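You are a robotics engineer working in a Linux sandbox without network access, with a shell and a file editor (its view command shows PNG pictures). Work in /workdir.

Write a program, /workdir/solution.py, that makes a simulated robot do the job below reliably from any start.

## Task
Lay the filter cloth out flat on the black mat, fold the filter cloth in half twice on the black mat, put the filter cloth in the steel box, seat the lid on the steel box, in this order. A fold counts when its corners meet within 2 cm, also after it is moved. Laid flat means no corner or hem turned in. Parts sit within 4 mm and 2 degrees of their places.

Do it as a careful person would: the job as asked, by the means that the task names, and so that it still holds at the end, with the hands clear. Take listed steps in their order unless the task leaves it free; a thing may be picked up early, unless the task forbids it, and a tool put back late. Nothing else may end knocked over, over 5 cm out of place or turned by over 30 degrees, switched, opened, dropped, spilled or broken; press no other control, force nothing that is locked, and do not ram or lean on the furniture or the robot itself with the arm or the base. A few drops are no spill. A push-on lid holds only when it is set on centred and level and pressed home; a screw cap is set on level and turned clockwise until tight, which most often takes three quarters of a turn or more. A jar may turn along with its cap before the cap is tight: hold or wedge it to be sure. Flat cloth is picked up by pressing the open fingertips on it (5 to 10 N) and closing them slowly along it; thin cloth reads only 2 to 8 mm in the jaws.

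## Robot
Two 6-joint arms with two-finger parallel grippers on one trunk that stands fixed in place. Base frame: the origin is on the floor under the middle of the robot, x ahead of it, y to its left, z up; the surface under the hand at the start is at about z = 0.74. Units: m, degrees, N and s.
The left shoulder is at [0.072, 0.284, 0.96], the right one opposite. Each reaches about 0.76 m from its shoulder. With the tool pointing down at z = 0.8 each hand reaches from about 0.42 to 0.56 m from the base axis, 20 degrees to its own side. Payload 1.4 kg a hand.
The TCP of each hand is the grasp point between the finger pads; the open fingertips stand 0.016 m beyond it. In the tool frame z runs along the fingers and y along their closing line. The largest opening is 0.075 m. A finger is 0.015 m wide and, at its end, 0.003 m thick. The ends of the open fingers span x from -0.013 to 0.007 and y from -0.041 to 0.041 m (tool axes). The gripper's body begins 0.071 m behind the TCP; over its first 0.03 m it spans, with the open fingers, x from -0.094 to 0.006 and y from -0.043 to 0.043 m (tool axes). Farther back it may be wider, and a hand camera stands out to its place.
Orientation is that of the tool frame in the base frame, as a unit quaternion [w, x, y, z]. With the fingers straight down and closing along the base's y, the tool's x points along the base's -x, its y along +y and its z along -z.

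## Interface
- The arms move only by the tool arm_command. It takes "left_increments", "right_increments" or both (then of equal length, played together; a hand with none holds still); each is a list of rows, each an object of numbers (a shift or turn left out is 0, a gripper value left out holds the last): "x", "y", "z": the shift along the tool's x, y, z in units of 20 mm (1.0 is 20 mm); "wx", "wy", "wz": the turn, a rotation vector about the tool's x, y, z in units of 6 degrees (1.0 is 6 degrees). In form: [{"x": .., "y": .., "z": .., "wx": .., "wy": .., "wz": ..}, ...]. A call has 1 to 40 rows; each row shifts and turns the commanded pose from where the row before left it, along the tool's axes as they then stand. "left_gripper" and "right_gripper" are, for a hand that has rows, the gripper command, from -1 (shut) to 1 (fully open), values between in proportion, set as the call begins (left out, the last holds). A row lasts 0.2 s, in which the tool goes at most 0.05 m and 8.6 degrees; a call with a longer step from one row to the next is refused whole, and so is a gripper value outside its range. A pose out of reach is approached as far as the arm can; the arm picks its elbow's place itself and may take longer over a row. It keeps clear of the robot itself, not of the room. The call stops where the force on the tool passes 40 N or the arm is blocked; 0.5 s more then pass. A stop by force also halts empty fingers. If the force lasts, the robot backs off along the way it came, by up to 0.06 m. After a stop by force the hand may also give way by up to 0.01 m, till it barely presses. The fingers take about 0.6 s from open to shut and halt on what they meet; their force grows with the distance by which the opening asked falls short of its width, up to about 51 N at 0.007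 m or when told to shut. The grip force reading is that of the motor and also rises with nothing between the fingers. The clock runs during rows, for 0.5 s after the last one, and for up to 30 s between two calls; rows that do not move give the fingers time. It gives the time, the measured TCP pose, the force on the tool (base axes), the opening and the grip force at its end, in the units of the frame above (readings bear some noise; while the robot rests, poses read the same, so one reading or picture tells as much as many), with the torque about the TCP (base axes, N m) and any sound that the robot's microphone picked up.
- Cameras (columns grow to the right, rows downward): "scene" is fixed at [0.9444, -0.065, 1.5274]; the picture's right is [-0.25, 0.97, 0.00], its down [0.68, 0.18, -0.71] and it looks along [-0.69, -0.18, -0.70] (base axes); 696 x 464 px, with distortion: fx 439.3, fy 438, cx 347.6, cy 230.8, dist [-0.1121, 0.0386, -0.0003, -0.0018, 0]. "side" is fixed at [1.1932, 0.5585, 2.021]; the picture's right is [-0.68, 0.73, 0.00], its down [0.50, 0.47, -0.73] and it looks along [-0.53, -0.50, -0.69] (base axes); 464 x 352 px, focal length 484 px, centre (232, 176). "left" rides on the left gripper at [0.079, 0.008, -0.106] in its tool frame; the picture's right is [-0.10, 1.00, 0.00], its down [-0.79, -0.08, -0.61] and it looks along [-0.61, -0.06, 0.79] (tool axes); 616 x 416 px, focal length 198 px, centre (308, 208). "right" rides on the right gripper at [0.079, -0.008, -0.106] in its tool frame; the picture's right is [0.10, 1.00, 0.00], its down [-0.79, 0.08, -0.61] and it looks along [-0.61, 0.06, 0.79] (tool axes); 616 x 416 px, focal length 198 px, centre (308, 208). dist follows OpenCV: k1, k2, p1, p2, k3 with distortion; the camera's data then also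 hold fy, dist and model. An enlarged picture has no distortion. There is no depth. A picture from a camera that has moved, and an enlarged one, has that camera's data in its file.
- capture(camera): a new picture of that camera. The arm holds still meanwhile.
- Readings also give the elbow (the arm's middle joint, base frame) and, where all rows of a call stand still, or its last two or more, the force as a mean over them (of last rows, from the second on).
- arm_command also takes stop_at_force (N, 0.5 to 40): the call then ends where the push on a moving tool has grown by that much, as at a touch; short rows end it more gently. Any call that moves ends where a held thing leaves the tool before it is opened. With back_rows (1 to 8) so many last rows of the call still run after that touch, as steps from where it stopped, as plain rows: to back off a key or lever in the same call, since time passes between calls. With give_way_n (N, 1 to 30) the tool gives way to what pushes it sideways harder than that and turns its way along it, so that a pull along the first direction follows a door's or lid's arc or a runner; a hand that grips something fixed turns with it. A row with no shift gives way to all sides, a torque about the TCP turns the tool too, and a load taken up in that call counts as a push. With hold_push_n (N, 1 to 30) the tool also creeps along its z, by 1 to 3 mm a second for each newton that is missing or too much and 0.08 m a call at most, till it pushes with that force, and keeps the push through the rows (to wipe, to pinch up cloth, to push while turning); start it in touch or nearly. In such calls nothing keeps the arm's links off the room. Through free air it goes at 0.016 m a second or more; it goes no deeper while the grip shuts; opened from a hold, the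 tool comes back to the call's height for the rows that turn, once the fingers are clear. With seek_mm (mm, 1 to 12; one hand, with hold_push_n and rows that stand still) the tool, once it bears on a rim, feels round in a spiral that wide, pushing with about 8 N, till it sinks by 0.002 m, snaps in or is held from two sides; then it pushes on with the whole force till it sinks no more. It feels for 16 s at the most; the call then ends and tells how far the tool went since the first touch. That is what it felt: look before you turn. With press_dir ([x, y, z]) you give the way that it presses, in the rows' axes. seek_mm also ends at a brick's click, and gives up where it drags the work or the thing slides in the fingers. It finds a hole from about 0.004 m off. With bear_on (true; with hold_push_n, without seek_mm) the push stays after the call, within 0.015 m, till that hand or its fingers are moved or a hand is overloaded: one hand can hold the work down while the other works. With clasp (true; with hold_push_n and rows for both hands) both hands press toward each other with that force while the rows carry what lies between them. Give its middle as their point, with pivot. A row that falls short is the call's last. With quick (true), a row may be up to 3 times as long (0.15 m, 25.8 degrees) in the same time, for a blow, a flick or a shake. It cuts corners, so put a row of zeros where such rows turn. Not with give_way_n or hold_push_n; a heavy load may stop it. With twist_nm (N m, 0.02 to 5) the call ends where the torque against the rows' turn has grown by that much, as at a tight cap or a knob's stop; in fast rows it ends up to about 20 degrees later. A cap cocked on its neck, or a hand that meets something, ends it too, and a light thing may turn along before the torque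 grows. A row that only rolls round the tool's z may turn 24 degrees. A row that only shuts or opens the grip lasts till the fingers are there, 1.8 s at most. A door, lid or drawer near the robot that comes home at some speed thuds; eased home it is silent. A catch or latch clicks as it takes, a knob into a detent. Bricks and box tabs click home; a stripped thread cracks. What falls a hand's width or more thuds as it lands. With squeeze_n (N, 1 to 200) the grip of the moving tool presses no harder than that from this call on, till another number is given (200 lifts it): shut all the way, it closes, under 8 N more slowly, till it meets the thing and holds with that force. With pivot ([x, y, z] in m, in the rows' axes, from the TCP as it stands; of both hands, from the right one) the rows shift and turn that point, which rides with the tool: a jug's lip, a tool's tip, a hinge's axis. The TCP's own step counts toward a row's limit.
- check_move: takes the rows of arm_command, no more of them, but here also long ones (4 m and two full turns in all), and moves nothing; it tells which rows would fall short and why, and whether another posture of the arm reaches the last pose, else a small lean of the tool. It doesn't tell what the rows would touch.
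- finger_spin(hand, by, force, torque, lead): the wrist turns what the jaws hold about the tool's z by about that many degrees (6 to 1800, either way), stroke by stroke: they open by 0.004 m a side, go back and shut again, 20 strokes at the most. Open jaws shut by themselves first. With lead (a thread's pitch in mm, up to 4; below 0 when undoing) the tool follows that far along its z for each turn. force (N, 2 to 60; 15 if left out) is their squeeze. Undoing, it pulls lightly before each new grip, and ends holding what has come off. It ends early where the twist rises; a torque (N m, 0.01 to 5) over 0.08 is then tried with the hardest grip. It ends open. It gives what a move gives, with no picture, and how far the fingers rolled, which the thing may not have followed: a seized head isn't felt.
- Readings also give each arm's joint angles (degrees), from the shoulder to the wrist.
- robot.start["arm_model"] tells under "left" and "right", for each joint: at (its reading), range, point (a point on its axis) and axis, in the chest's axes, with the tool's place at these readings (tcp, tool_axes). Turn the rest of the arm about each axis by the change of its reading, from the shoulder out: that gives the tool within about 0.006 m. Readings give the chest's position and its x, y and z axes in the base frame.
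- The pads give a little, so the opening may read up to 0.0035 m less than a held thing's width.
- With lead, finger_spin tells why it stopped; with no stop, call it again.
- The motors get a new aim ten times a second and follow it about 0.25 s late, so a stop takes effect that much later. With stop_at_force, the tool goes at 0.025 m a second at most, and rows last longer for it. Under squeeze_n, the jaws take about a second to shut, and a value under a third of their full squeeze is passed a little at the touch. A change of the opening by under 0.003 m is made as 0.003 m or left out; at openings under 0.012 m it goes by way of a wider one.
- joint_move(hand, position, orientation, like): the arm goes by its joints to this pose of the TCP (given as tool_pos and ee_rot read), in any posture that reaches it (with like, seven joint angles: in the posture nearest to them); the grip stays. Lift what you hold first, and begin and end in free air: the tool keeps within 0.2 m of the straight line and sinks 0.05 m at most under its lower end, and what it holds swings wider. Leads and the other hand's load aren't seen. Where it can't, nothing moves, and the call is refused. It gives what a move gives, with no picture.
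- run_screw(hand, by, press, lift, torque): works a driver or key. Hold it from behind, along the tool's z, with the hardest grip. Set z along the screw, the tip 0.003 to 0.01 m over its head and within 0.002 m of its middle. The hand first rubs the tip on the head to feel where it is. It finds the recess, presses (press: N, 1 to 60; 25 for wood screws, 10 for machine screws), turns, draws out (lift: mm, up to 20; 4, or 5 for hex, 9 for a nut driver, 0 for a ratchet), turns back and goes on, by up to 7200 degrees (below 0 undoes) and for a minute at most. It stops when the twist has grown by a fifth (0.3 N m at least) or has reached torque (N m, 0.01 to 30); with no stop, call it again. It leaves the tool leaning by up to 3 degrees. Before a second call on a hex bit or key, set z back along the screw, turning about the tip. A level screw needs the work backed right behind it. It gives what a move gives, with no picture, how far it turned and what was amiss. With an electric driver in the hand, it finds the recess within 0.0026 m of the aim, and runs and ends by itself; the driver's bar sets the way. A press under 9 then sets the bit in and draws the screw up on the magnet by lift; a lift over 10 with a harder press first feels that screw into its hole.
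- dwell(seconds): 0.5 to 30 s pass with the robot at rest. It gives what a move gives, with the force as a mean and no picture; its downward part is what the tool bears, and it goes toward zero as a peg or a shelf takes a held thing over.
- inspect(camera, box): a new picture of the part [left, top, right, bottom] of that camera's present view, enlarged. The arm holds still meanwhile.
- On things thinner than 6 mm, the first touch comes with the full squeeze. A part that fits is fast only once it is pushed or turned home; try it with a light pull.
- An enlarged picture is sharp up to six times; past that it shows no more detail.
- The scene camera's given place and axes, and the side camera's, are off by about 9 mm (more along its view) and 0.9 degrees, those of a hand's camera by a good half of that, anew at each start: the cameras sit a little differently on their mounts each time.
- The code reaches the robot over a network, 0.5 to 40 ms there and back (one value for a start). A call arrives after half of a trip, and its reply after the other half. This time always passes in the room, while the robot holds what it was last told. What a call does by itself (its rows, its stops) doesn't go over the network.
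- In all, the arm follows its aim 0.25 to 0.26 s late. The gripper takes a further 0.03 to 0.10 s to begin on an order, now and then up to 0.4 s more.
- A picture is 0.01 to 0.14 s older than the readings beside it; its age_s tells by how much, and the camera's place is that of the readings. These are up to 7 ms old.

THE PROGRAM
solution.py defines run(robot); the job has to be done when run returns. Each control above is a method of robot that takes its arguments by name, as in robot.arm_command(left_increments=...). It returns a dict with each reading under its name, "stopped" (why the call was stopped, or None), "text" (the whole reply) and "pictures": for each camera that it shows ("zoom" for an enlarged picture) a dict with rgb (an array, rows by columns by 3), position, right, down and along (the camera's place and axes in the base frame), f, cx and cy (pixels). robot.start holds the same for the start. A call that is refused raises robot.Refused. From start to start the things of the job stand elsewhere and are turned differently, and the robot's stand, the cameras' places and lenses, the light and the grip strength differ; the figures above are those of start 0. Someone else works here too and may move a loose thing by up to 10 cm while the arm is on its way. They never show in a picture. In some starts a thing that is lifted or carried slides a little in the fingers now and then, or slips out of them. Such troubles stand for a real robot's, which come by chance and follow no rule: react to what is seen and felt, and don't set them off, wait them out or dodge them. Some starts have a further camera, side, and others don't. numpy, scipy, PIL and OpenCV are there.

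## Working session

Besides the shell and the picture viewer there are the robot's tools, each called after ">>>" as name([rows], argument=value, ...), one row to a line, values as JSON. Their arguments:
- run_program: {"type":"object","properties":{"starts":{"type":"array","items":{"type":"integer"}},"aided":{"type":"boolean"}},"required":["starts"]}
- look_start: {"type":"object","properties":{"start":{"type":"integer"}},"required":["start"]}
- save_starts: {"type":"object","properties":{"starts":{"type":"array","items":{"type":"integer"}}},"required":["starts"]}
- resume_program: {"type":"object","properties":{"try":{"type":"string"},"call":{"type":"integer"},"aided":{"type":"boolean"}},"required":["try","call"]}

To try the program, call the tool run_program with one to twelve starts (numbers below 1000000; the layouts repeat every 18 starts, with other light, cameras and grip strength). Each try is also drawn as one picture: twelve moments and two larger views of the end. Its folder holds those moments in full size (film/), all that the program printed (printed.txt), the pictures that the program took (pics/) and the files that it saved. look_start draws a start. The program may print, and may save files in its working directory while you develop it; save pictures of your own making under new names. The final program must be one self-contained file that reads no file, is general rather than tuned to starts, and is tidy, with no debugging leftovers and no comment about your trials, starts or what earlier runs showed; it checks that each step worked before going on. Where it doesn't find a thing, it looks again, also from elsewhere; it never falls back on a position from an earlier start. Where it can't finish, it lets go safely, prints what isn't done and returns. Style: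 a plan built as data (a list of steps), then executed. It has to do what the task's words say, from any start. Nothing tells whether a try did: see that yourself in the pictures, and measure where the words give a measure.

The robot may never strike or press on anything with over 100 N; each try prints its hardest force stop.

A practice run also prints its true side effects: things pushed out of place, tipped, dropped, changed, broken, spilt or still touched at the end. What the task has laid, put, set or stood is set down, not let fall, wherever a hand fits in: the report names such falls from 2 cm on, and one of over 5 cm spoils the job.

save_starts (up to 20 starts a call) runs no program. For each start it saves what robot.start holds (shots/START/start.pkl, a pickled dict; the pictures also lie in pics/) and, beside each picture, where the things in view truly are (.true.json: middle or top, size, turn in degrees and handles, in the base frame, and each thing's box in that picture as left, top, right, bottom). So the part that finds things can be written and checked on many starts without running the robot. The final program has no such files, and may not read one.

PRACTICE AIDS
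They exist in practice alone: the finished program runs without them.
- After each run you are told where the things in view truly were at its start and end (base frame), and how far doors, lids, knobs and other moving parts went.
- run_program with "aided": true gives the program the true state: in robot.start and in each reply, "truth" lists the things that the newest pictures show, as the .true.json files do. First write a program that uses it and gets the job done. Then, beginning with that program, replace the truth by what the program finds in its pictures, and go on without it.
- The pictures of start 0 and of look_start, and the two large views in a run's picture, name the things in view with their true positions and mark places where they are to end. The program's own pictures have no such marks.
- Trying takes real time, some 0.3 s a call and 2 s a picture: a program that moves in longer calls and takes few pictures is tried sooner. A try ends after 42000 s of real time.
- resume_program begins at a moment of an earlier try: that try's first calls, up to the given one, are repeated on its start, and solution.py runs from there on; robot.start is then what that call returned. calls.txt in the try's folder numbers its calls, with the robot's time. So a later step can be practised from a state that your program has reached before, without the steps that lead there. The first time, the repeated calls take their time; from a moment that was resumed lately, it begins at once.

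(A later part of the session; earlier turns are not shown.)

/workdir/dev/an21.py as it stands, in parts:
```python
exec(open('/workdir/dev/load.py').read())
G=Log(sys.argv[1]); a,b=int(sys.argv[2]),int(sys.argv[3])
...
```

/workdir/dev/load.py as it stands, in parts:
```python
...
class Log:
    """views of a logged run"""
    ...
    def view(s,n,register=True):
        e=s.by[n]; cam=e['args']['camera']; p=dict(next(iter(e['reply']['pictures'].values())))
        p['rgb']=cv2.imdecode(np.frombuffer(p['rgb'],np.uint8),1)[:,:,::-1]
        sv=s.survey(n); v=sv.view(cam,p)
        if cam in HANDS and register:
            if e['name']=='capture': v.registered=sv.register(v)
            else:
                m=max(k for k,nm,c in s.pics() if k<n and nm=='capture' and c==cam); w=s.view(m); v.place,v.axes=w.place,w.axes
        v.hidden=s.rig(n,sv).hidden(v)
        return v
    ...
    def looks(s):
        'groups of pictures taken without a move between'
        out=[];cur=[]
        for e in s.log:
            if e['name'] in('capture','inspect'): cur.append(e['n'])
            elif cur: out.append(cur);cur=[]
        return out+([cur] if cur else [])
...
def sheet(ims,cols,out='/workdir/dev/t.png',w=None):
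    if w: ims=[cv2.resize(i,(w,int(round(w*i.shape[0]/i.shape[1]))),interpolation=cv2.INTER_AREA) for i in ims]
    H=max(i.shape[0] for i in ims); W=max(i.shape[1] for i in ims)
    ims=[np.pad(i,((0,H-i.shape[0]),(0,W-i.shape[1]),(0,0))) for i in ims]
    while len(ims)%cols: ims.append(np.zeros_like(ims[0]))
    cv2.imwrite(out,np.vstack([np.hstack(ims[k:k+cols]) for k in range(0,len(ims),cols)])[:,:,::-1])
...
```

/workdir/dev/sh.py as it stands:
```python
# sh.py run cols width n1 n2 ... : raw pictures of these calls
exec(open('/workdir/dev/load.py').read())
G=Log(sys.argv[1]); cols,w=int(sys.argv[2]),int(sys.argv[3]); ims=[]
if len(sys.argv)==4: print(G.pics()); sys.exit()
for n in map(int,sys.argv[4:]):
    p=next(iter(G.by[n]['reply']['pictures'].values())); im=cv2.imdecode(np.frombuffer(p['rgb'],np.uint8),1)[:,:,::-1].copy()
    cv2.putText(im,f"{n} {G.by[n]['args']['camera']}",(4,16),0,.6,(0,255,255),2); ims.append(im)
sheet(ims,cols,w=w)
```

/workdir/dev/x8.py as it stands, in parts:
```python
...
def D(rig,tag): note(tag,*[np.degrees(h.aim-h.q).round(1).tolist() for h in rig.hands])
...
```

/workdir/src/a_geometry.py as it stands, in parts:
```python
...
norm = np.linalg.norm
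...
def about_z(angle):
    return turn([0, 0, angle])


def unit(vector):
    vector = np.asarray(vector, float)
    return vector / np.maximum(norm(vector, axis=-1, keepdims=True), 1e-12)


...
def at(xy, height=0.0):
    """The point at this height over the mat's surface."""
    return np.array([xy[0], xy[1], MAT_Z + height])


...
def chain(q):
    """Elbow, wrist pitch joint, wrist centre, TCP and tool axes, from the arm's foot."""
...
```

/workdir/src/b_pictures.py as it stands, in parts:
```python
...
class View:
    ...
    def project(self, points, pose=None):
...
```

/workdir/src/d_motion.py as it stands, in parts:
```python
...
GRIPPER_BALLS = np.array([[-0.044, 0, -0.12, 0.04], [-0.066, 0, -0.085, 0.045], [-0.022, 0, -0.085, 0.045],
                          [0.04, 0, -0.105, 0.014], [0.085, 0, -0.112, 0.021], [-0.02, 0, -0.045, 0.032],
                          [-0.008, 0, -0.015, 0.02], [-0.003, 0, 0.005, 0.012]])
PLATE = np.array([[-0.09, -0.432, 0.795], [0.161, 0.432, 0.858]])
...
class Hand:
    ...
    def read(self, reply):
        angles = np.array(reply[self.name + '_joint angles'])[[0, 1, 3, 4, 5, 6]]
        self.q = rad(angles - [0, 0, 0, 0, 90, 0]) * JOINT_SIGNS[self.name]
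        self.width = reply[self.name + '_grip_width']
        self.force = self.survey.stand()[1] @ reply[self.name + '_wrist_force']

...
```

>>> run_program(starts=[0,1,3,4,8,9,11,12], aided=true)

```text
start 0: the program ran to its end; ended at 62 s after 204 calls; force stops 0; side effects: none; picture: runs/011_start0/film.png
truly, at the start (base frame, m): filter cloth middle [0.522, -0.097, 0.759], its own corners [[0.622, -0.085, 0.742], [0.492, -0.183, 0.746], [0.455, -0.195, 0.741], [0.476, 0.033, 0.741]], 28% lying open; black mat top [0.325, -0.354, 0.742], turned -135.0 degrees; cloth box top [0.03, -0.507, 0.744], turned -135.0 degrees; steel lid middle [0.263, -0.644, 0.758], turned 58.0 degrees; steel box middle [0.03, -0.507, 0.765], turned -135.0 degrees
truly, at the end (base frame, m): filter cloth middle [0.522, -0.097, 0.759], its own corners [[0.622, -0.085, 0.742], [0.492, -0.183, 0.746], [0.455, -0.195, 0.741], [0.476, 0.033, 0.741]], 28% lying open; black mat top [0.325, -0.354, 0.742], turned -135.0 degrees; cloth box top [0.03, -0.507, 0.744], turned -135.0 degrees; steel lid middle [0.241, -0.606, 0.759], turned 59.0 degrees; steel box middle [0.03, -0.507, 0.765], turned -135.0 degrees

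start 1: the program ran to its end; ended at 53 s after 174 calls; force stops 0; side effects: none; picture: runs/011_start1/film.png
truly, at the start (base frame, m): filter cloth middle [0.336, 0.196, 0.759], its own corners [[0.384, 0.274, 0.742], [0.355, 0.116, 0.743], [0.354, 0.059, 0.743], [0.232, 0.208, 0.741]], 28% lying open; black mat top [0.43, -0.07, 0.742], turned -90.0 degrees; cloth box top [0.33, -0.387, 0.744], turned -90.0 degrees; steel lid middle [0.659, -0.388, 0.757], turned -176.0 degrees; steel box middle [0.33, -0.387, 0.765], turned -90.0 degrees
truly, at the end (base frame, m): filter cloth middle [0.336, 0.196, 0.759], its own corners [[0.384, 0.274, 0.742], [0.355, 0.116, 0.743], [0.354, 0.059, 0.743], [0.232, 0.208, 0.741]], 28% lying open; black mat top [0.43, -0.07, 0.742], turned -90.0 degrees; cloth box top [0.33, -0.387, 0.744], turned -90.0 degrees; steel lid middle [0.34, -0.389, 0.801], turned 180.0 degrees; steel box middle [0.33, -0.387, 0.765], turned -90.0 degrees

start 3: the program ran to its end; ended at 53 s after 171 calls; force stops 0; side effects: none; picture: runs/011_start3/film.png
truly, at the start (base frame, m): filter cloth middle [0.426, 0.22, 0.758], its own corners [[0.47, 0.3, 0.743], [0.491, 0.154, 0.742], [0.448, 0.093, 0.743], [0.374, 0.223, 0.744]], 27% lying open; black mat top [0.53, -0.07, 0.742], turned -90.0 degrees; cloth box top [0.43, -0.387, 0.744], turned -90.0 degrees; steel lid middle [0.705, -0.352, 0.758], turned -28.0 degrees; steel box middle [0.43, -0.387, 0.765], turned -90.0 degrees
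truly, at the end (base frame, m): filter cloth middle [0.426, 0.22, 0.758], its own corners [[0.47, 0.3, 0.743], [0.491, 0.154, 0.742], [0.448, 0.093, 0.743], [0.374, 0.223, 0.744]], 27% lying open; black mat top [0.53, -0.07, 0.742], turned -90.0 degrees; cloth box top [0.409, -0.387, 0.744], turned -90.0 degrees; steel lid middle [0.42, -0.387, 0.801], turned 0.0 degrees; steel box middle [0.409, -0.387, 0.765], turned -90.0 degrees

start 4: the program ran to its end; ended at 55 s after 175 calls; force stops 0; side effects: none; picture: runs/011_start4/film.png
truly, at the start (base frame, m): filter cloth middle [0.426, 0.224, 0.759], its own corners [[0.469, 0.3, 0.742], [0.477, 0.153, 0.749], [0.457, 0.109, 0.743], [0.357, 0.251, 0.741]], 27% lying open; black mat top [0.53, -0.07, 0.742], turned -90.0 degrees; cloth box top [0.43, -0.387, 0.744], turned -90.0 degrees; steel lid middle [0.706, -0.343, 0.758], turned 3.0 degrees; steel box middle [0.43, -0.387, 0.765], turned -90.0 degrees
truly, at the end (base frame, m): filter cloth middle [0.426, 0.224, 0.759], its own corners [[0.469, 0.3, 0.742], [0.477, 0.153, 0.749], [0.457, 0.109, 0.743], [0.357, 0.251, 0.741]], 27% lying open; black mat top [0.53, -0.07, 0.742], turned -90.0 degrees; cloth box top [0.415, -0.39, 0.744], turned -94.0 degrees; steel lid middle [0.427, -0.391, 0.801], turned -4.0 degrees; steel box middle [0.415, -0.39, 0.765], turned -94.0 degrees

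start 8: the program ran to its end; ended at 64 s after 178 calls; force stops 0; side effects: none; picture: runs/011_start8/film.png
truly, at the start (base frame, m): filter cloth middle [0.433, 0.312, 0.757], its own corners [[0.473, 0.395, 0.742], [0.509, 0.26, 0.744], [0.479, 0.2, 0.743], [0.339, 0.329, 0.741]], 28% lying open; black mat top [0.48, 0.03, 0.742], turned -90.0 degrees; cloth box top [0.38, -0.287, 0.744], turned -90.0 degrees; steel lid middle [0.678, -0.251, 0.758], turned -132.0 degrees; steel box middle [0.38, -0.287, 0.765], turned -90.0 degrees
truly, at the end (base frame, m): filter cloth middle [0.433, 0.312, 0.757], its own corners [[0.473, 0.395, 0.742], [0.509, 0.26, 0.744], [0.479, 0.2, 0.743], [0.339, 0.329, 0.741]], 28% lying open; black mat top [0.48, 0.03, 0.742], turned -90.0 degrees; cloth box top [0.38, -0.287, 0.744], turned -90.0 degrees; steel lid middle [0.645, -0.184, 0.758], turned -130.0 degrees; steel box middle [0.38, -0.287, 0.765], turned -90.0 degrees

start 9: the program ran to its end; ended at 50 s after 170 calls; force stops 0; side effects: none; picture: runs/011_start9/film.png
truly, at the start (base frame, m): filter cloth middle [0.445, 0.262, 0.756], its own corners [[0.444, 0.374, 0.742], [0.499, 0.254, 0.782], [0.543, 0.158, 0.743], [0.38, 0.189, 0.743]], 33% lying open; black mat top [0.53, 0.03, 0.742], turned -90.0 degrees; cloth box top [0.43, -0.287, 0.744], turned -90.0 degrees; steel lid middle [0.73, -0.211, 0.758], turned -68.0 degrees; steel box middle [0.43, -0.287, 0.765], turned -90.0 degrees
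truly, at the end (base frame, m): filter cloth middle [0.445, 0.262, 0.756], its own corners [[0.444, 0.374, 0.742], [0.499, 0.254, 0.782], [0.543, 0.158, 0.743], [0.38, 0.189, 0.743]], 33% lying open; black mat top [0.53, 0.03, 0.742], turned -90.0 degrees; cloth box top [0.417, -0.294, 0.744], turned -83.0 degrees; steel lid middle [0.429, -0.294, 0.801], turned -83.0 degrees; steel box middle [0.417, -0.294, 0.765], turned -83.0 degrees

start 11: the program ran to its end; ended at 53 s after 189 calls; force stops 0; side effects: none; picture: runs/011_start11/film.png
truly, at the start (base frame, m): filter cloth middle [0.369, 0.231, 0.762], its own corners [[0.409, 0.295, 0.741], [0.392, 0.155, 0.743], [0.39, 0.112, 0.743], [0.322, 0.284, 0.741]], 23% lying open; black mat top [0.43, -0.02, 0.742], turned -90.0 degrees; cloth box top [0.33, -0.337, 0.744], turned -90.0 degrees; steel lid middle [0.581, -0.254, 0.758], turned -78.0 degrees; steel box middle [0.33, -0.337, 0.765], turned -90.0 degrees
truly, at the end (base frame, m): filter cloth middle [0.369, 0.231, 0.762], its own corners [[0.409, 0.295, 0.741], [0.392, 0.155, 0.743], [0.39, 0.112, 0.743], [0.322, 0.284, 0.741]], 23% lying open; black mat top [0.43, -0.02, 0.742], turned -90.0 degrees; cloth box top [0.33, -0.337, 0.744], turned -90.0 degrees; steel lid middle [0.334, -0.345, 0.804], turned -90.0 degrees; steel box middle [0.33, -0.337, 0.765], turned -90.0 degrees

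start 12: the program ran to its end; ended at 61 s after 175 calls; force stops 0; side effects: none; picture: runs/011_start12/film.png
truly, at the start (base frame, m): filter cloth middle [0.421, 0.213, 0.758], its own corners [[0.411, 0.322, 0.744], [0.511, 0.198, 0.753], [0.506, 0.154, 0.751], [0.361, 0.16, 0.743]], 28% lying open; black mat top [0.48, -0.02, 0.742], turned -90.0 degrees; cloth box top [0.38, -0.337, 0.744], turned -90.0 degrees; steel lid middle [0.667, -0.355, 0.757], turned -13.0 degrees; steel box middle [0.38, -0.337, 0.765], turned -90.0 degrees
truly, at the end (base frame, m): filter cloth middle [0.421, 0.213, 0.758], its own corners [[0.411, 0.322, 0.744], [0.511, 0.198, 0.753], [0.506, 0.154, 0.751], [0.361, 0.16, 0.743]], 28% lying open; black mat top [0.48, -0.02, 0.742], turned -90.0 degrees; cloth box top [0.38, -0.337, 0.744], turned -90.0 degrees; steel lid middle [0.709, -0.367, 0.757], turned -13.0 degrees; steel box middle [0.38, -0.337, 0.765], turned -90.0 degrees
```

```bash
cd /workdir; for n in 1 9 8 11; do echo "--- $n"; cut -c1-200 runs/011_start$n/notes.txt; done; for n in 0 3 12; do echo "--- $n"; cut -c1-170 runs/011_start$n/notes.txt | tail -n +5; done; python3 dev/sh.py 011_start1 1 1
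```

```text
--- 1
[13 16s] before [0.3, 1.1, -1.1, 0.9, 1.2, -0.4] [-0.4, 1.3, -1.2, 1.1, 1.5, -0.9]
[14 17s] jm [0.3, 1.1, -0.9, 0.8, 1.2, -0.4] ['time_s: 17.0']
[15 18s] jm [-0.1, 0.1, 0.0, 0.2, 0.2, -0.1] ['time_s: 17.8']
[16 19s] after [0.3, 1.1, -0.9, 0.8, 1.2, -0.4] [-0.1, 0.1, 0.0, 0.2, 0.2, -0.1]
[17 25s] watch [-0.2, -0.5, 1.0, 1.1, -0.6, 0.6] [-0.6, -0.2, 0.7, 0.9, 1.3, 0.7]
[20 25s] start lid [229, -318, 757] -176.000 tilt 0 [0.74, 0.774] box [-100, -317, 765] -90.000 tip [-140, -280, 1073] [2.0, 1.0, 3.0] 0.075
[27 25s] tilt 30.000 yaw -4.000
[35 33s] at knob lid [229, -318, 757] -176.000 tilt 0 [0.74, 0.774] box [-100, -317, 765] -90.000 tip [238, -318, 763] [-1.0, -0.0, 2.0] 0.060
[37 35s] gripped lid [229, -318, 757] -176.000 tilt 0 [0.74, 0.774] box [-100, -317, 765] -90.000 tip [237, -318, 761] [-7.0, 0.0, 4.0] 0.031
[41 38s] lifted lid [163, -308, 813] -176.000 tilt 3 [0.79, 0.837] box [-100, -317, 765] -90.000 tip [171, -309, 818] [9.0, -2.0, -6.0] 0.031
[45 41s] over lid [-109, -312, 820] 179.000 tilt 1 [0.801, 0.839] box [-100, -317, 765] -90.000 tip [-103, -314, 822] [5.0, -0.0, -3.0] 0.031
[45 41s] meant error [2, 0]
[49 45s] near lid [-96, -318, 814] -180.000 tilt 0 [0.796, 0.831] box [-100, -317, 765] -90.000 tip [-89, -321, 816] [2.0, 1.0, -6.0] 0.031
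[51 46s] down lid [-90, -319, 801] 180.000 tilt 0 [0.784, 0.818] box [-100, -317, 765] -90.000 tip [-84, -322, 801] [-4.0, 1.0, 15.0] 0.031
[53 48s] open lid [-90, -319, 801] 180.000 tilt 0 [0.784, 0.818] box [-100, -317, 765] -90.000 tip [-83, -321, 796] [-1.0, -1.0, 6.0] 0.060
[60 52s] end lid [-90, -319, 801] 180.000 tilt 0 [0.784, 0.818] box [-100, -317, 765] -90.000 tip [-144, -300, 1074] [-0.0, -2.0, -2.0] 0.060
--- 9
[13 16s] before [-0.4, 1.4, -1.2, 1.3, -0.8, -0.8] [-0.5, 1.3, -1.4, 1.3, 0.9, 0.9]
[14 17s] jm [-0.4, 1.4, -1.2, 1.3, -0.8, -0.8] ['time_s: 16.6']
[15 17s] jm [0.0, 0.0, 0.0, 0.1, 0.1, 0.0] ['time_s: 17.3']
[16 18s] after [-0.4, 1.4, -1.2, 1.3, -0.8, -0.8] [0.0, 0.0, 0.0, 0.1, 0.1, 0.1]
[17 22s] watch [-0.7, -0.9, 1.3, 1.0, -0.8, -0.7] [-0.7, -0.4, 0.9, 1.1, 1.0, 0.8]
[20 22s] start lid [200, -241, 758] -68.000 tilt 1 [0.74, 0.776] box [-100, -317, 765] -90.000 tip [-234, -325, 1075] [2.0, 3.0, 3.0] 0.075
[27 22s] tilt 46.000 yaw -22.000
[34 30s] at knob lid [200, -241, 758] -68.000 tilt 1 [0.74, 0.776] box [-100, -317, 765] -90.000 tip [208, -240, 759] [-3.0, -1.0, 3.0] 0.060
[36 32s] gripped lid [200, -241, 758] -68.000 tilt 1 [0.74, 0.776] box [-100, -317, 765] -90.000 tip [208, -240, 758] [3.0, -1.0, 4.0] 0.031
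[40 34s] lifted lid [140, -249, 809] -69.000 tilt 1 [0.79, 0.828] box [-100, -317, 765] -90.000 tip [148, -248, 811] [10.0, -0.0, -5.0] 0.031
[44 38s] over lid [-119, -316, 812] -92.000 tilt 2 [0.791, 0.833] box [-124, -324, 765] -83.000 tip [-111, -319, 810] [5.0, -0.0, -5.0] 0.031
[44 38s] meant error [6, 0]
[48 42s] near lid [-113, -323, 812] -83.000 tilt 0 [0.794, 0.83] box [-124, -324, 765] -83.000 tip [-105, -326, 810] [-2.0, 1.0, -4.0] 0.031
[50 43s] down lid [-101, -323, 801] -83.000 tilt 0 [0.784, 0.818] box [-113, -324, 765] -83.000 tip [-93, -326, 798] [-4.0, 2.0, 9.0] 0.031
[52 45s] open lid [-101, -324, 801] -83.000 tilt 0 [0.784, 0.818] box [-113, -324, 765] -83.000 tip [-92, -326, 796] [1.0, 1.0, 4.0] 0.060
[59 50s] end lid [-101, -324, 801] -83.000 tilt 0 [0.784, 0.818] box [-113, -324, 765] -83.000 tip [-235, -327, 1074] [-1.0, 2.0, -3.0] 0.060
--- 8
[13 16s] before [-0.7, 1.4, -1.4, 1.0, -1.0, 0.8] [-0.4, 1.4, -1.5, 1.5, 0.9, 0.9]
[14 17s] jm [-0.7, 1.3, -1.2, 0.9, -1.0, 0.8] ['time_s: 16.9']
[15 18s] jm [-0.1, 0.0, -0.1, 0.2, 0.2, 0.1] ['time_s: 17.6']
[16 19s] after [-0.7, 1.2, -1.2, 0.9, -1.0, 0.8] [-0.1, 0.1, -0.1, 0.2, 0.2, 0.1]
[17 25s] watch [-0.7, -0.4, 0.9, 1.1, 1.0, 0.8] [-0.7, -0.2, 0.7, 1.5, 0.8, 0.9]
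[20 25s] start lid [198, -281, 758] -132.000 tilt 1 [0.74, 0.776] box [-100, -317, 765] -90.000 tip [-191, -327, 1076] [2.0, 1.0, 3.0] 0.075
[27 25s] tilt 34.000 yaw 42.000
[35 34s] at knob lid [166, -214, 758] -129.000 tilt 1 [0.74, 0.777] box [-100, -317, 765] -90.000 tip [209, -279, 764] [-0.0, -0.0, 1.0] 0.060
[37 36s] gripped lid [166, -214, 758] -129.000 tilt 1 [0.74, 0.777] box [-100, -317, 765] -90.000 tip [207, -280, 762] [1.0, -1.0, 0.0] 0.000
[41 39s] lifted lid [165, -214, 758] -130.000 tilt 1 [0.74, 0.777] box [-100, -317, 765] -90.000 tip [142, -285, 822] [0.0, -0.0, -3.0] 0.000
[45 42s] over lid [165, -214, 758] -130.000 tilt 1 [0.74, 0.777] box [-100, -317, 765] -90.000 tip [-97, -310, 830] [5.0, 0.0, -0.0] 0.000
[45 42s] meant error [0, 4]
[46 45s] !! right hand out of reach, approached as far as the arm can: row 8 (row 8: the arm would meet the robot's body; short by 0.025 m and
[51 50s] near lid [165, -214, 758] -130.000 tilt 1 [0.74, 0.777] box [-100, -317, 765] -90.000 tip [-297, -382, 832] [4.0, 0.0, -0.0] 0.000
[52 53s] !! right hand out of reach, approached as far as the arm can: row 13 (row 13: the arm would meet the robot's body; short by 0.004 m a
[55 54s] down lid [165, -214, 758] -130.000 tilt 1 [0.74, 0.777] box [-100, -317, 765] -90.000 tip [-297, -376, 813] [2.0, -2.0, -0.0] 0.000
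[59 58s] open lid [165, -214, 758] -130.000 tilt 1 [0.74, 0.777] box [-100, -317, 765] -90.000 tip [-269, -387, 818] [6.0, 0.0, 4.0] 0.059
[66 64s] end lid [165, -214, 758] -130.000 tilt 1 [0.74, 0.777] box [-100, -317, 765] -90.000 tip [-148, -291, 1091] [-2.0, -1.0, -4.0] 0.060
--- 11
[13 17s] before [0.4, 1.5, -1.5, 1.3, -0.6, -1.0] [-0.6, 1.8, -1.9, 1.5, -1.1, -0.8]
[14 17s] jm [0.4, 1.5, -1.3, 1.1, -0.7, -0.9] ['time_s: 17.3']
[15 18s] jm [-0.1, 0.0, 0.2, 0.1, -0.1, 0.0] ['time_s: 18.0']
[16 19s] after [0.3, 1.5, -1.3, 1.1, -0.6, -0.8] [-0.1, 0.0, 0.2, 0.1, -0.1, 0.0]
[17 24s] watch [-0.2, -0.5, 0.9, 1.2, 0.7, 0.9] [-0.4, -1.0, 1.0, 1.3, -0.6, -0.8]
[20 24s] start lid [151, -234, 758] -78.000 tilt 1 [0.74, 0.777] box [-100, -317, 765] -90.000 tip [-117, -303, 1072] [2.0, 2.0, 3.0] 0.075
[27 24s] tilt 6.000 yaw -12.000
[37 33s] at knob lid [151, -234, 758] -78.000 tilt 1 [0.74, 0.777] box [-100, -317, 765] -90.000 tip [150, -233, 755] [-1.0, -1.0, 0.0] 0.060
[39 35s] gripped lid [151, -233, 758] -78.000 tilt 1 [0.74, 0.777] box [-100, -317, 765] -90.000 tip [148, -235, 754] [1.0, -2.0, 2.0] 0.031
[45 39s] lifted lid [96, -237, 820] -78.000 tilt 4 [0.794, 0.847] box [-100, -317, 765] -90.000 tip [82, -240, 820] [10.0, 2.0, -3.0] 0.031
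[49 42s] over lid [-91, -314, 817] -89.000 tilt 1 [0.798, 0.836] box [-100, -317, 765] -90.000 tip [-108, -317, 818] [6.0, 0.0, -5.0] 0.031
[49 42s] meant error [0, -6]
[53 46s] near lid [-98, -325, 811] -91.000 tilt 1 [0.793, 0.83] box [-100, -317, 765] -90.000 tip [-114, -326, 812] [-0.0, -1.0, -6.0] 0.031
[55 47s] down lid [-96, -326, 804] -90.000 tilt 2 [0.784, 0.824] box [-100, -317, 765] -90.000 tip [-112, -326, 801] [-2.0, -2.0, 14.0] 0.031
[57 49s] open lid [-96, -325, 804] -90.000 tilt 2 [0.784, 0.824] box [-100, -317, 765] -90.000 tip [-114, -327, 795] [0.0, -2.0, 9.0] 0.060
[64 53s] end lid [-96, -325, 804] -90.000 tilt 2 [0.784, 0.824] box [-100, -317, 765] -90.000 tip [-119, -315, 1075] [-0.0, -1.0, -4.0] 0.060
--- 0
[17 29s] watch [-0.3, -0.6, 1.1, -1.2, -0.2, -0.5] [-1.0, -0.8, 0.4, 1.2, -0.3, -0.2]
[20 29s] start lid [161, -249, 758] 58.000 tilt 1 [0.74, 0.776] box [-100, -317, 765] -135.000 tip [-20, -275, 1070] [2.0, 0.0, 3.0] 0.075
[27 29s] tilt 0.000 yaw -13.000
[34 36s] at knob lid [161, -249, 758] 58.000 tilt 1 [0.74, 0.776] box [-100, -317, 765] -135.000 tip [162, -248, 756] [-4.0, 2.0, 2.0] 0.060
[36 38s] gripped lid [163, -247, 758] 58.000 tilt 1 [0.74, 0.776] box [-100, -317, 765] -135.000 tip [163, -249, 756] [-7.0, 1.0, 1.0] 0.031
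[37 40s] !! stopped in row 8 (right hand): the held thing left the tool; the commanded pose is now the measured one
[40 40s] lifted lid [119, -238, 759] 59.000 tilt 1 [0.74, 0.777] box [-100, -317, 765] -135.000 tip [111, -235, 838] [-0.0, -0.0, 0.0] 0.000
[44 44s] over lid [119, -238, 759] 59.000 tilt 1 [0.74, 0.777] box [-100, -317, 765] -135.000 tip [-99, -317, 827] [3.0, -3.0, -0.0] 0.000
[44 44s] meant error [0, 0]
[48 48s] near lid [119, -238, 759] 59.000 tilt 1 [0.74, 0.777] box [-100, -317, 765] -135.000 tip [-318, -397, 818] [1.0, 4.0, 2.0] 0.000
[52 52s] down lid [119, -238, 759] 59.000 tilt 1 [0.74, 0.777] box [-100, -317, 765] -135.000 tip [-317, -393, 792] [-0.0, 1.0, 3.0] 0.000
[56 55s] open lid [119, -238, 759] 59.000 tilt 1 [0.74, 0.777] box [-100, -317, 765] -135.000 tip [-317, -393, 791] [-1.0, 1.0, 2.0] 0.060
[65 61s] end lid [119, -238, 759] 59.000 tilt 1 [0.74, 0.777] box [-100, -317, 765] -135.000 tip [-85, -339, 1079] [-1.0, -2.0, -4.0] 0.060
--- 3
[17 26s] watch [-0.8, -0.5, 0.9, -1.2, -0.8, -0.8] [-0.4, -0.5, 0.9, 0.8, 0.9, 0.5]
[20 26s] start lid [175, -282, 758] -28.000 tilt 1 [0.74, 0.777] box [-100, -317, 765] -90.000 tip [-236, -272, 1074] [2.0, 1.0, 3.0] 0.075
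[27 26s] tilt 38.000 yaw 28.000
[34 33s] at knob lid [175, -282, 758] -28.000 tilt 1 [0.74, 0.777] box [-100, -317, 765] -90.000 tip [181, -283, 758] [-3.0, 0.0, 2.0] 0.060
[36 35s] gripped lid [175, -282, 758] -28.000 tilt 1 [0.74, 0.777] box [-100, -317, 765] -90.000 tip [182, -283, 758] [-2.0, -1.0, 4.0] 0.031
[40 38s] lifted lid [105, -275, 803] -27.000 tilt 2 [0.78, 0.825] box [-121, -317, 765] -91.000 tip [113, -276, 806] [12.0, -1.0, -4.0] 0.031
[44 41s] over lid [-111, -314, 813] 1.000 tilt 3 [0.789, 0.836] box [-121, -317, 765] -90.000 tip [-105, -313, 812] [7.0, -1.0, -4.0] 0.031
[44 41s] meant error [6, 0]
[48 45s] near lid [-112, -316, 810] 0.000 tilt 2 [0.789, 0.832] box [-122, -317, 765] -90.000 tip [-106, -314, 809] [0.0, 0.0, -6.0] 0.031
[50 46s] down lid [-110, -317, 801] 0.000 tilt 0 [0.784, 0.818] box [-121, -317, 765] -90.000 tip [-105, -316, 798] [-4.0, 2.0, 10.0] 0.031
[52 49s] open lid [-110, -317, 801] 0.000 tilt 0 [0.784, 0.818] box [-121, -317, 765] -90.000 tip [-105, -315, 799] [-0.0, 1.0, 0.0] 0.060
[59 53s] end lid [-110, -317, 801] 0.000 tilt 0 [0.784, 0.818] box [-121, -317, 765] -90.000 tip [-240, -286, 1073] [-0.0, -2.0, -3.0] 0.060
--- 12
[17 26s] watch [-0.5, -0.6, 1.6, 0.7, -0.6, 0.3] [-0.5, -0.3, 0.4, 1.1, 1.3, 0.1]
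[20 26s] start lid [187, -335, 757] -13.000 tilt 0 [0.74, 0.774] box [-100, -317, 765] -90.000 tip [-184, -302, 1072] [2.0, 1.0, 2.0] 0.075
[27 26s] tilt 30.000 yaw 13.000
[35 34s] at knob lid [229, -347, 757] -13.000 tilt 0 [0.74, 0.774] box [-100, -317, 765] -90.000 tip [192, -336, 761] [-6.0, 1.0, 1.0] 0.060
[37 36s] gripped lid [229, -347, 757] -13.000 tilt 0 [0.74, 0.774] box [-100, -317, 765] -90.000 tip [192, -335, 760] [-4.0, 1.0, -0.0] 0.000
[41 38s] lifted lid [229, -347, 757] -13.000 tilt 0 [0.74, 0.774] box [-100, -317, 765] -90.000 tip [141, -331, 838] [9.0, -0.0, -0.0] 0.000
[45 42s] over lid [229, -347, 757] -13.000 tilt 0 [0.74, 0.774] box [-100, -317, 765] -90.000 tip [-97, -317, 830] [4.0, 1.0, 0.0] 0.000
[45 42s] meant error [0, 0]
[46 44s] !! right hand out of reach, approached as far as the arm can: row 6 (row 6: the arm would meet the robot's body; short by 0.015 m and
[49 48s] near lid [229, -347, 757] -13.000 tilt 0 [0.74, 0.774] box [-100, -317, 765] -90.000 tip [-263, -301, 833] [1.0, -1.0, 1.0] 0.000
[50 54s] !! right hand out of reach, approached as far as the arm can: row 23 (row 23: the arm would meet the robot's body; short by 0.004 m a
[51 54s] down lid [229, -347, 757] -13.000 tilt 0 [0.74, 0.774] box [-100, -317, 765] -90.000 tip [-225, -311, 829] [3.0, 1.0, 1.0] 0.000
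[53 56s] open lid [229, -347, 757] -13.000 tilt 0 [0.74, 0.774] box [-100, -317, 765] -90.000 tip [-224, -312, 829] [1.0, -0.0, 0.0] 0.059
[56 61s] !! right hand out of reach, approached as far as the arm can: row 6 (row 6: joint 4 at its end (1 is at the shoulder); short by 0.012
[60 61s] end lid [229, -347, 757] -13.000 tilt 0 [0.74, 0.774] box [-100, -317, 765] -90.000 tip [64, -486, 1007] [-6.0, 2.0, -2.0] 0.059
[(2, 'capture', 'left'), (3, 'capture', 'right'), (5, 'capture', 'left'), (6, 'capture', 'right'), (8, 'capture', 'left'), (9, 'capture', 'right'), (11, 'capture', 'left'), (12, 'capture', 'right'), (18, 'capture', 'right'), (19, 'inspect', 'scene'), (20, 'inspect', 'side'), (21, 'inspect', 'scene'), (22, 'inspect', 'side'), (23, 'inspect', 'scene'), (24, 'inspect', 'side'), (25, 'capture', 'right'), (26, 'inspect', 'right'), (27, 'inspect', 'right'), (29, 'capture', 'right'), (30, 'inspect', 'right'), (34, 'inspect', 'scene'), (35, 'inspect', 'side'), (37, 'capture', 'right'), (39, 'capture', 'right'), (40, 'inspect', 'scene'), (41, 'inspect', 'side'), (43, 'capture', 'right'), (44, 'inspect', 'scene'), (45, 'inspect', 'side'), (49, 'capture', 'right'), (51, 'capture', 'right'), (53, 'capture', 'right'), (55, 'capture', 'right'), (57, 'inspect', 'scene'), (58, 'inspect', 'side'), (59, 'capture', 'right'), (60, 'inspect', 'right')]
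```

```bash
cd /workdir && cat > dev/sh2.py <<'E'
# sh2.py cols w run:n ... raw pictures from several runs
exec(open('/workdir/dev/load.py').read())
cols,w=int(sys.argv[1]),int(sys.argv[2]); ims=[]; L={}
for a in sys.argv[3:]:
    run,ns=a.split(':'); G=L.setdefault(run,Log(run))
    for n in map(int,ns.split(',')):
        p=next(iter(G.by[n]['reply']['pictures'].values())); im=cv2.imdecode(np.frombuffer(p['rgb'],np.uint8),1)[:,:,::-1].copy()
        im=cv2.resize(im,(w,int(w*im.shape[0]/im.shape[1])),interpolation=cv2.INTER_AREA)
        cv2.putText(im,f"{run[4:]} {n} {G.by[n]['args']['camera']}",(4,16),0,.55,(0,255,255),2); ims.append(im)
sheet(ims,cols)
E
python3 dev/sh2.py 4 450 011_start1:21,22,23,24,25,29,30,34,37,43,44,45,57,58,60 011_start11:61,62,64,43,44
```

```text
(no output)
```

View /workdir/dev/t.png

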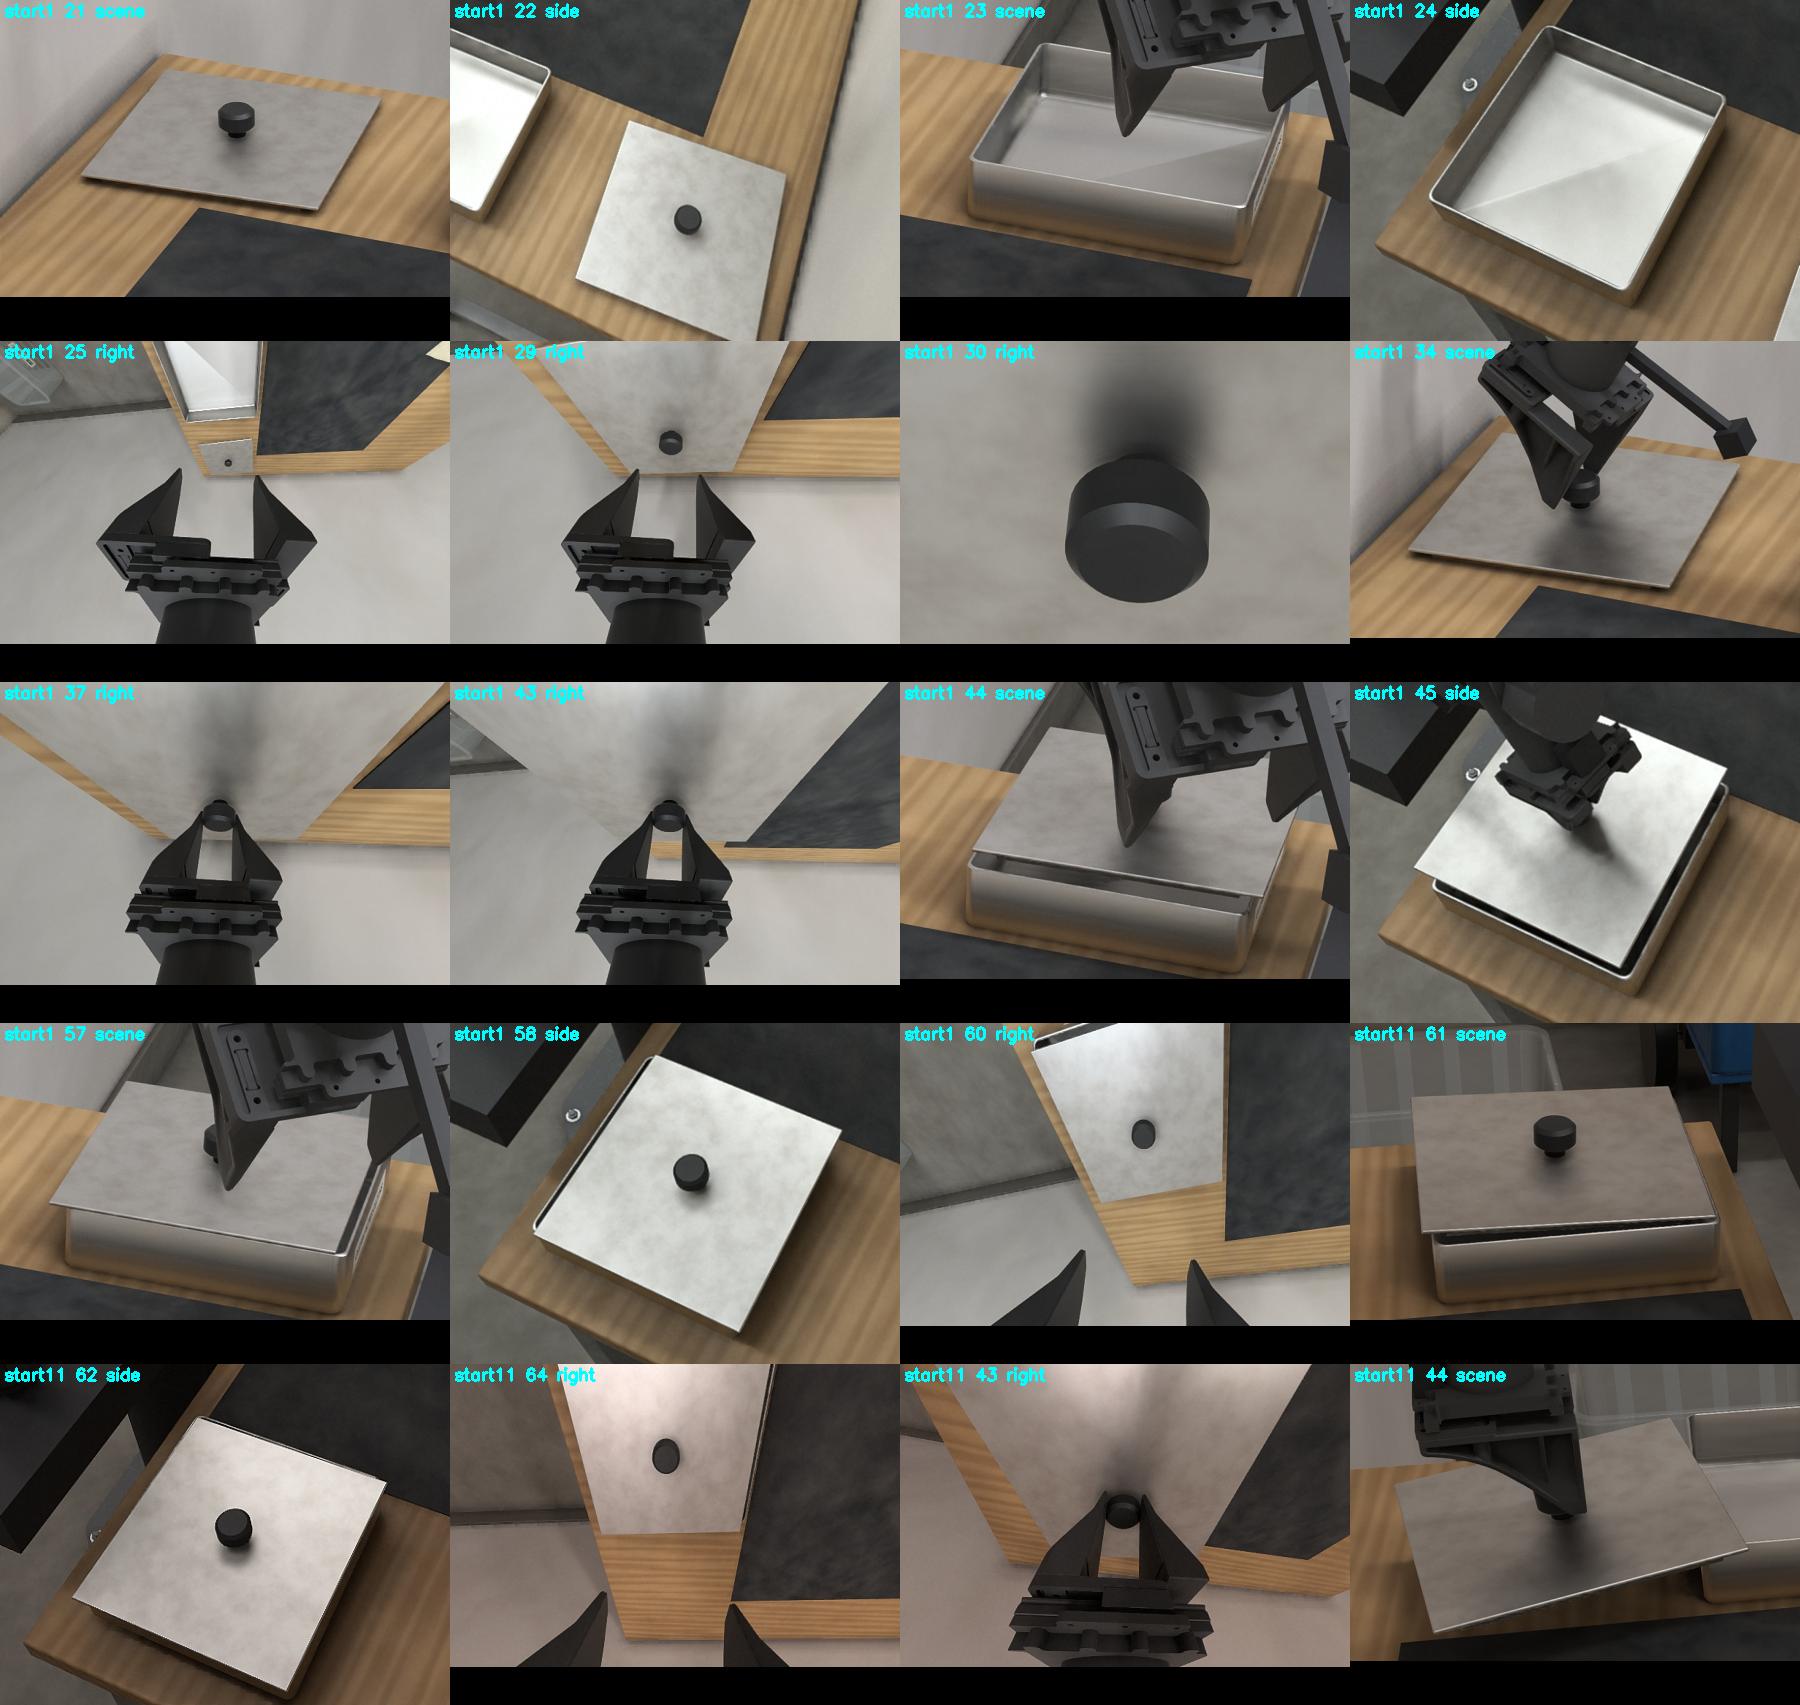

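```bash
cd /workdir
cat > dev/an22.py <<'E'
exec(open('/workdir/dev/load.py').read())
import collections
S=[];why=collections.Counter()
for n in (0,1,3,4,8,9,11,12):
    G=Log(f'011_start{n}'); 
    for name,Q,txt in G.D['extra']['more']:
        m=re.search(r'row (\d+): ([^;]*)',txt)
        if not m: why[txt[:60]]+=1; continue
        why[m[2]]+=1; k=int(m[1])-1
        if k>0: S.append((name,m[2],Q[k-1],Q[k]))
print(why.most_common(12)); print(txt[:600])
pickle.dump(S,open('/workdir/dev/limits.pkl','wb'))
def cent(name,q):
    elbow,joint,wrist,tcp,axes=chain(q); motor=wrist+.055*np.cross(about_z(q[0])[:,1],unit(joint-wrist))
    return np.array([.06,.3 if name=='left' else -.3,.96])+np.vstack([joint,wrist,motor,tcp+GRIPPER_BALLS[:,:3]@axes.T])
Rr=np.r_[.042,.042,.042,GRIPPER_BALLS[:,3]]
rows=[]
for name,w,a,b in S:
    c=cent(name,a); g=norm(c-np.clip(c,*PLATE),axis=1)-Rr
    rows.append((w,g.argmin(),g.min(),np.degrees(a)))
for w in set(r[0] for r in rows):
    R=[r for r in rows if r[0]==w]; print(w,len(R))
    if 'body' in w:
        for i in range(11):
            g=[r[2] for r in R if r[1]==i]
            if g: print('  ball',i,len(g),(np.percentile(g,[0,10,50,90,100])*1e3).round())
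    else: print('  ',np.percentile([r[3] for r in R],[0,50,100],axis=0).round())
E
python3 dev/an22.py
```

```text
[("the arm would meet the robot's body", 494), ('every row is in reach', 374), ('the arm would meet the other arm', 61), ('joint 6 at its end (1 is at the shoulder)', 8), ('joint 3 at its end (1 is at the shoulder)', 6)]
every row is in reach
joint 6 at its end (1 is at the shoulder) 8
   [[ -73.  -18.   78.  -29.  -46. -119.]
 [  11.   22.  118.   46.  -31. -119.]
 [  57.   51.  171.   75.   40.  119.]]
the arm would meet the robot's body 448
  ball 1 33 [-14. -12. -10.   5.  22.]
  ball 3 14 [-10.  -9.  -1.  12.  17.]
  ball 4 112 [-9. -4. 18. 26. 28.]
  ball 5 41 [-12.   0.  17.  27.  34.]
  ball 6 2 [7. 7. 8. 9. 9.]
  ball 7 211 [-16.  -9.   1.  10.  52.]
  ball 8 18 [23. 24. 27. 32. 68.]
  ball 9 5 [ 5.  7. 14. 31. 32.]
  ball 10 12 [23. 24. 28. 44. 49.]
the arm would meet the other arm 10
   [[-77.  18.  62.   3. -47. -80.]
 [ 26.  45.  84.  51. -26.  56.]
 [ 74.  68. 124.  68.  48.  76.]]
joint 3 at its end (1 is at the shoulder) 6
   [[-15.  12. 175. -73. -15. -52.]
 [  3.  16. 175. -51.  14.  78.]
 [ 24.  31. 176. -40.  33.  86.]]
```

```bash
cd /workdir && cat > dev/an23.py <<'E'
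exec(open('/workdir/dev/load.py').read())
S=[s for s in pickle.load(open('/workdir/dev/limits.pkl','rb')) if 'body' in s[1]]
F=[]
for name,w,a,b in S:
    q=(a+b)/2; elbow,joint,wrist,tcp,axes=chain(q); o=np.array([.06,.3 if name=='left' else -.3,.96]); F.append((o+joint,o+wrist,o+tcp,axes,1 if name=='left' else -1))
J,W,T,A,sg=[np.array(x) for x in zip(*F)]
def gaps(p):
    B=p[2:].reshape(-1,4); loc=B[None,:,:3]*np.stack([np.ones_like(sg),sg,np.ones_like(sg)],1)[:,None]
    c=np.concatenate([J[:,None],W[:,None],T[:,None]+np.einsum('nij,nkj->nki',A,loc)],1)
    return norm(c-np.clip(c,*PLATE),axis=2)-np.r_[p[:2],B[:,3]]
p0=np.r_[.04,.04,[-.044,0,-.12,.05],[-.044,0,-.08,.06],[.079,.008,-.106,.025],[-.02,0,-.04,.05],[0,0,0,.04]]
r=least_squares(lambda p:np.r_[gaps(p).min(1),(p-p0)*.1],p0,loss='soft_l1',f_scale=.002)
print(r.x[:2]); print(r.x[2:].reshape(-1,4)); g=gaps(r.x); print((np.percentile(g.min(1),[0,2,10,50,90,98,100])*1e3).round(1),np.bincount(g.argmin(1)))
for i in np.argsort(-g.min(1))[:8]: print(g[i].argmin(),(g[i]*1e3).round(),np.degrees(S[i][2]).round(),T[i].round(3))
E
python3 dev/an23.py
```

```text
[0.04 0.03]
[[-0.046  0.005 -0.127  0.033]
 [-0.084 -0.05  -0.064  0.015]
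 [ 0.087  0.009 -0.121  0.015]
 [-0.025 -0.    -0.061  0.063]
 [-0.001  0.001  0.002  0.043]]
[-27.6 -18.5  -3.6  -0.1   3.6   8.1  58.2] [  0  27   7 102 175 113  24]
4 [208. 159. 139. 168.  58.  70.  76.] [ 28. -31. 153.  27. -32. -15.] [ 0.272 -0.275  0.895]
4 [197. 147. 120. 174.  42.  51.  60.] [-47. -37. 158.  22.  35.  10.] [ 0.256 -0.378  0.896]
4 [193. 158. 134. 147.  42.  57.  55.] [ 26. -60. 164.  23.   6.   9.] [ 0.241 -0.201  0.911]
5 [198. 136. 112.  79. 112.  41.  44.] [ 42. -15. 147.  41. -38.   7.] [ 0.241 -0.275  0.888]
6 [197. 148. 120. 145.  65.  41.  40.] [ 12. -11. 147.  31.   4.  -7.] [ 0.243 -0.243  0.84 ]
6 [183. 133. 107. 140.  54.  27.  23.] [ -7. -12. 152.  28. -25.  -6.] [ 0.226 -0.386  0.84 ]
6 [234. 173. 137. 102. 107.  43.  15.] [ 54. -20. 141.  43. -18.  -9.] [ 0.206 -0.172  0.894]
6 [219. 165. 136. 144.  59.  47.  13.] [ 16. -39. 154.  38.  35.  27.] [ 0.195 -0.176  0.902]
```

```bash
cd /workdir && cat > dev/an24.py <<'E'
# an24.py run... : hanging, laid and after pictures of each two-hand lay (camera index arg1)
exec(open('/workdir/dev/load.py').read())
k=int(sys.argv[1]); ims=[]
for a in sys.argv[2:]:
    run,j=a.split(':'); G=Log(run); txt=open(f'/workdir/runs/{run}/notes.txt').read()
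    n1=int(re.findall(r'\[(\d+) \d+s\] taut',txt)[int(j)]); n2=int(re.findall(r'\[(\d+) \d+s\] laid',txt)[int(j)]); n3=next(ns for ns in G.looks() if len(ns)>=5 and ns[0]>n2+2)[0]
    row=[]
    for n in(n1+1+k,n2+1+k,n3+k):
        v=G.view(n); im=v.rgb
        if n==n3+k:
            px=v.project(np.array([at((x,y),z) for x in(-.24,-.06) for y in(-.16,.24) for z in (0,.04)])); lo=np.maximum(px.min(0),0).astype(int); hi=px.max(0).astype(int); im=im[lo[1]:hi[1],lo[0]:hi[0]]
        s=min(600/im.shape[1],400/im.shape[0]); im=cv2.resize(im,None,fx=s,fy=s,interpolation=cv2.INTER_CUBIC); cv2.putText(im,f'{run[4:]} {n}',(4,16),0,.6,(0,255,255),2); ims.append(im)
sheet(ims,3)
E
python3 dev/an24.py 0 010_start1:0 010_start14:1 010_start12:-1 010_start9:-1
```

```text
(no output)
```

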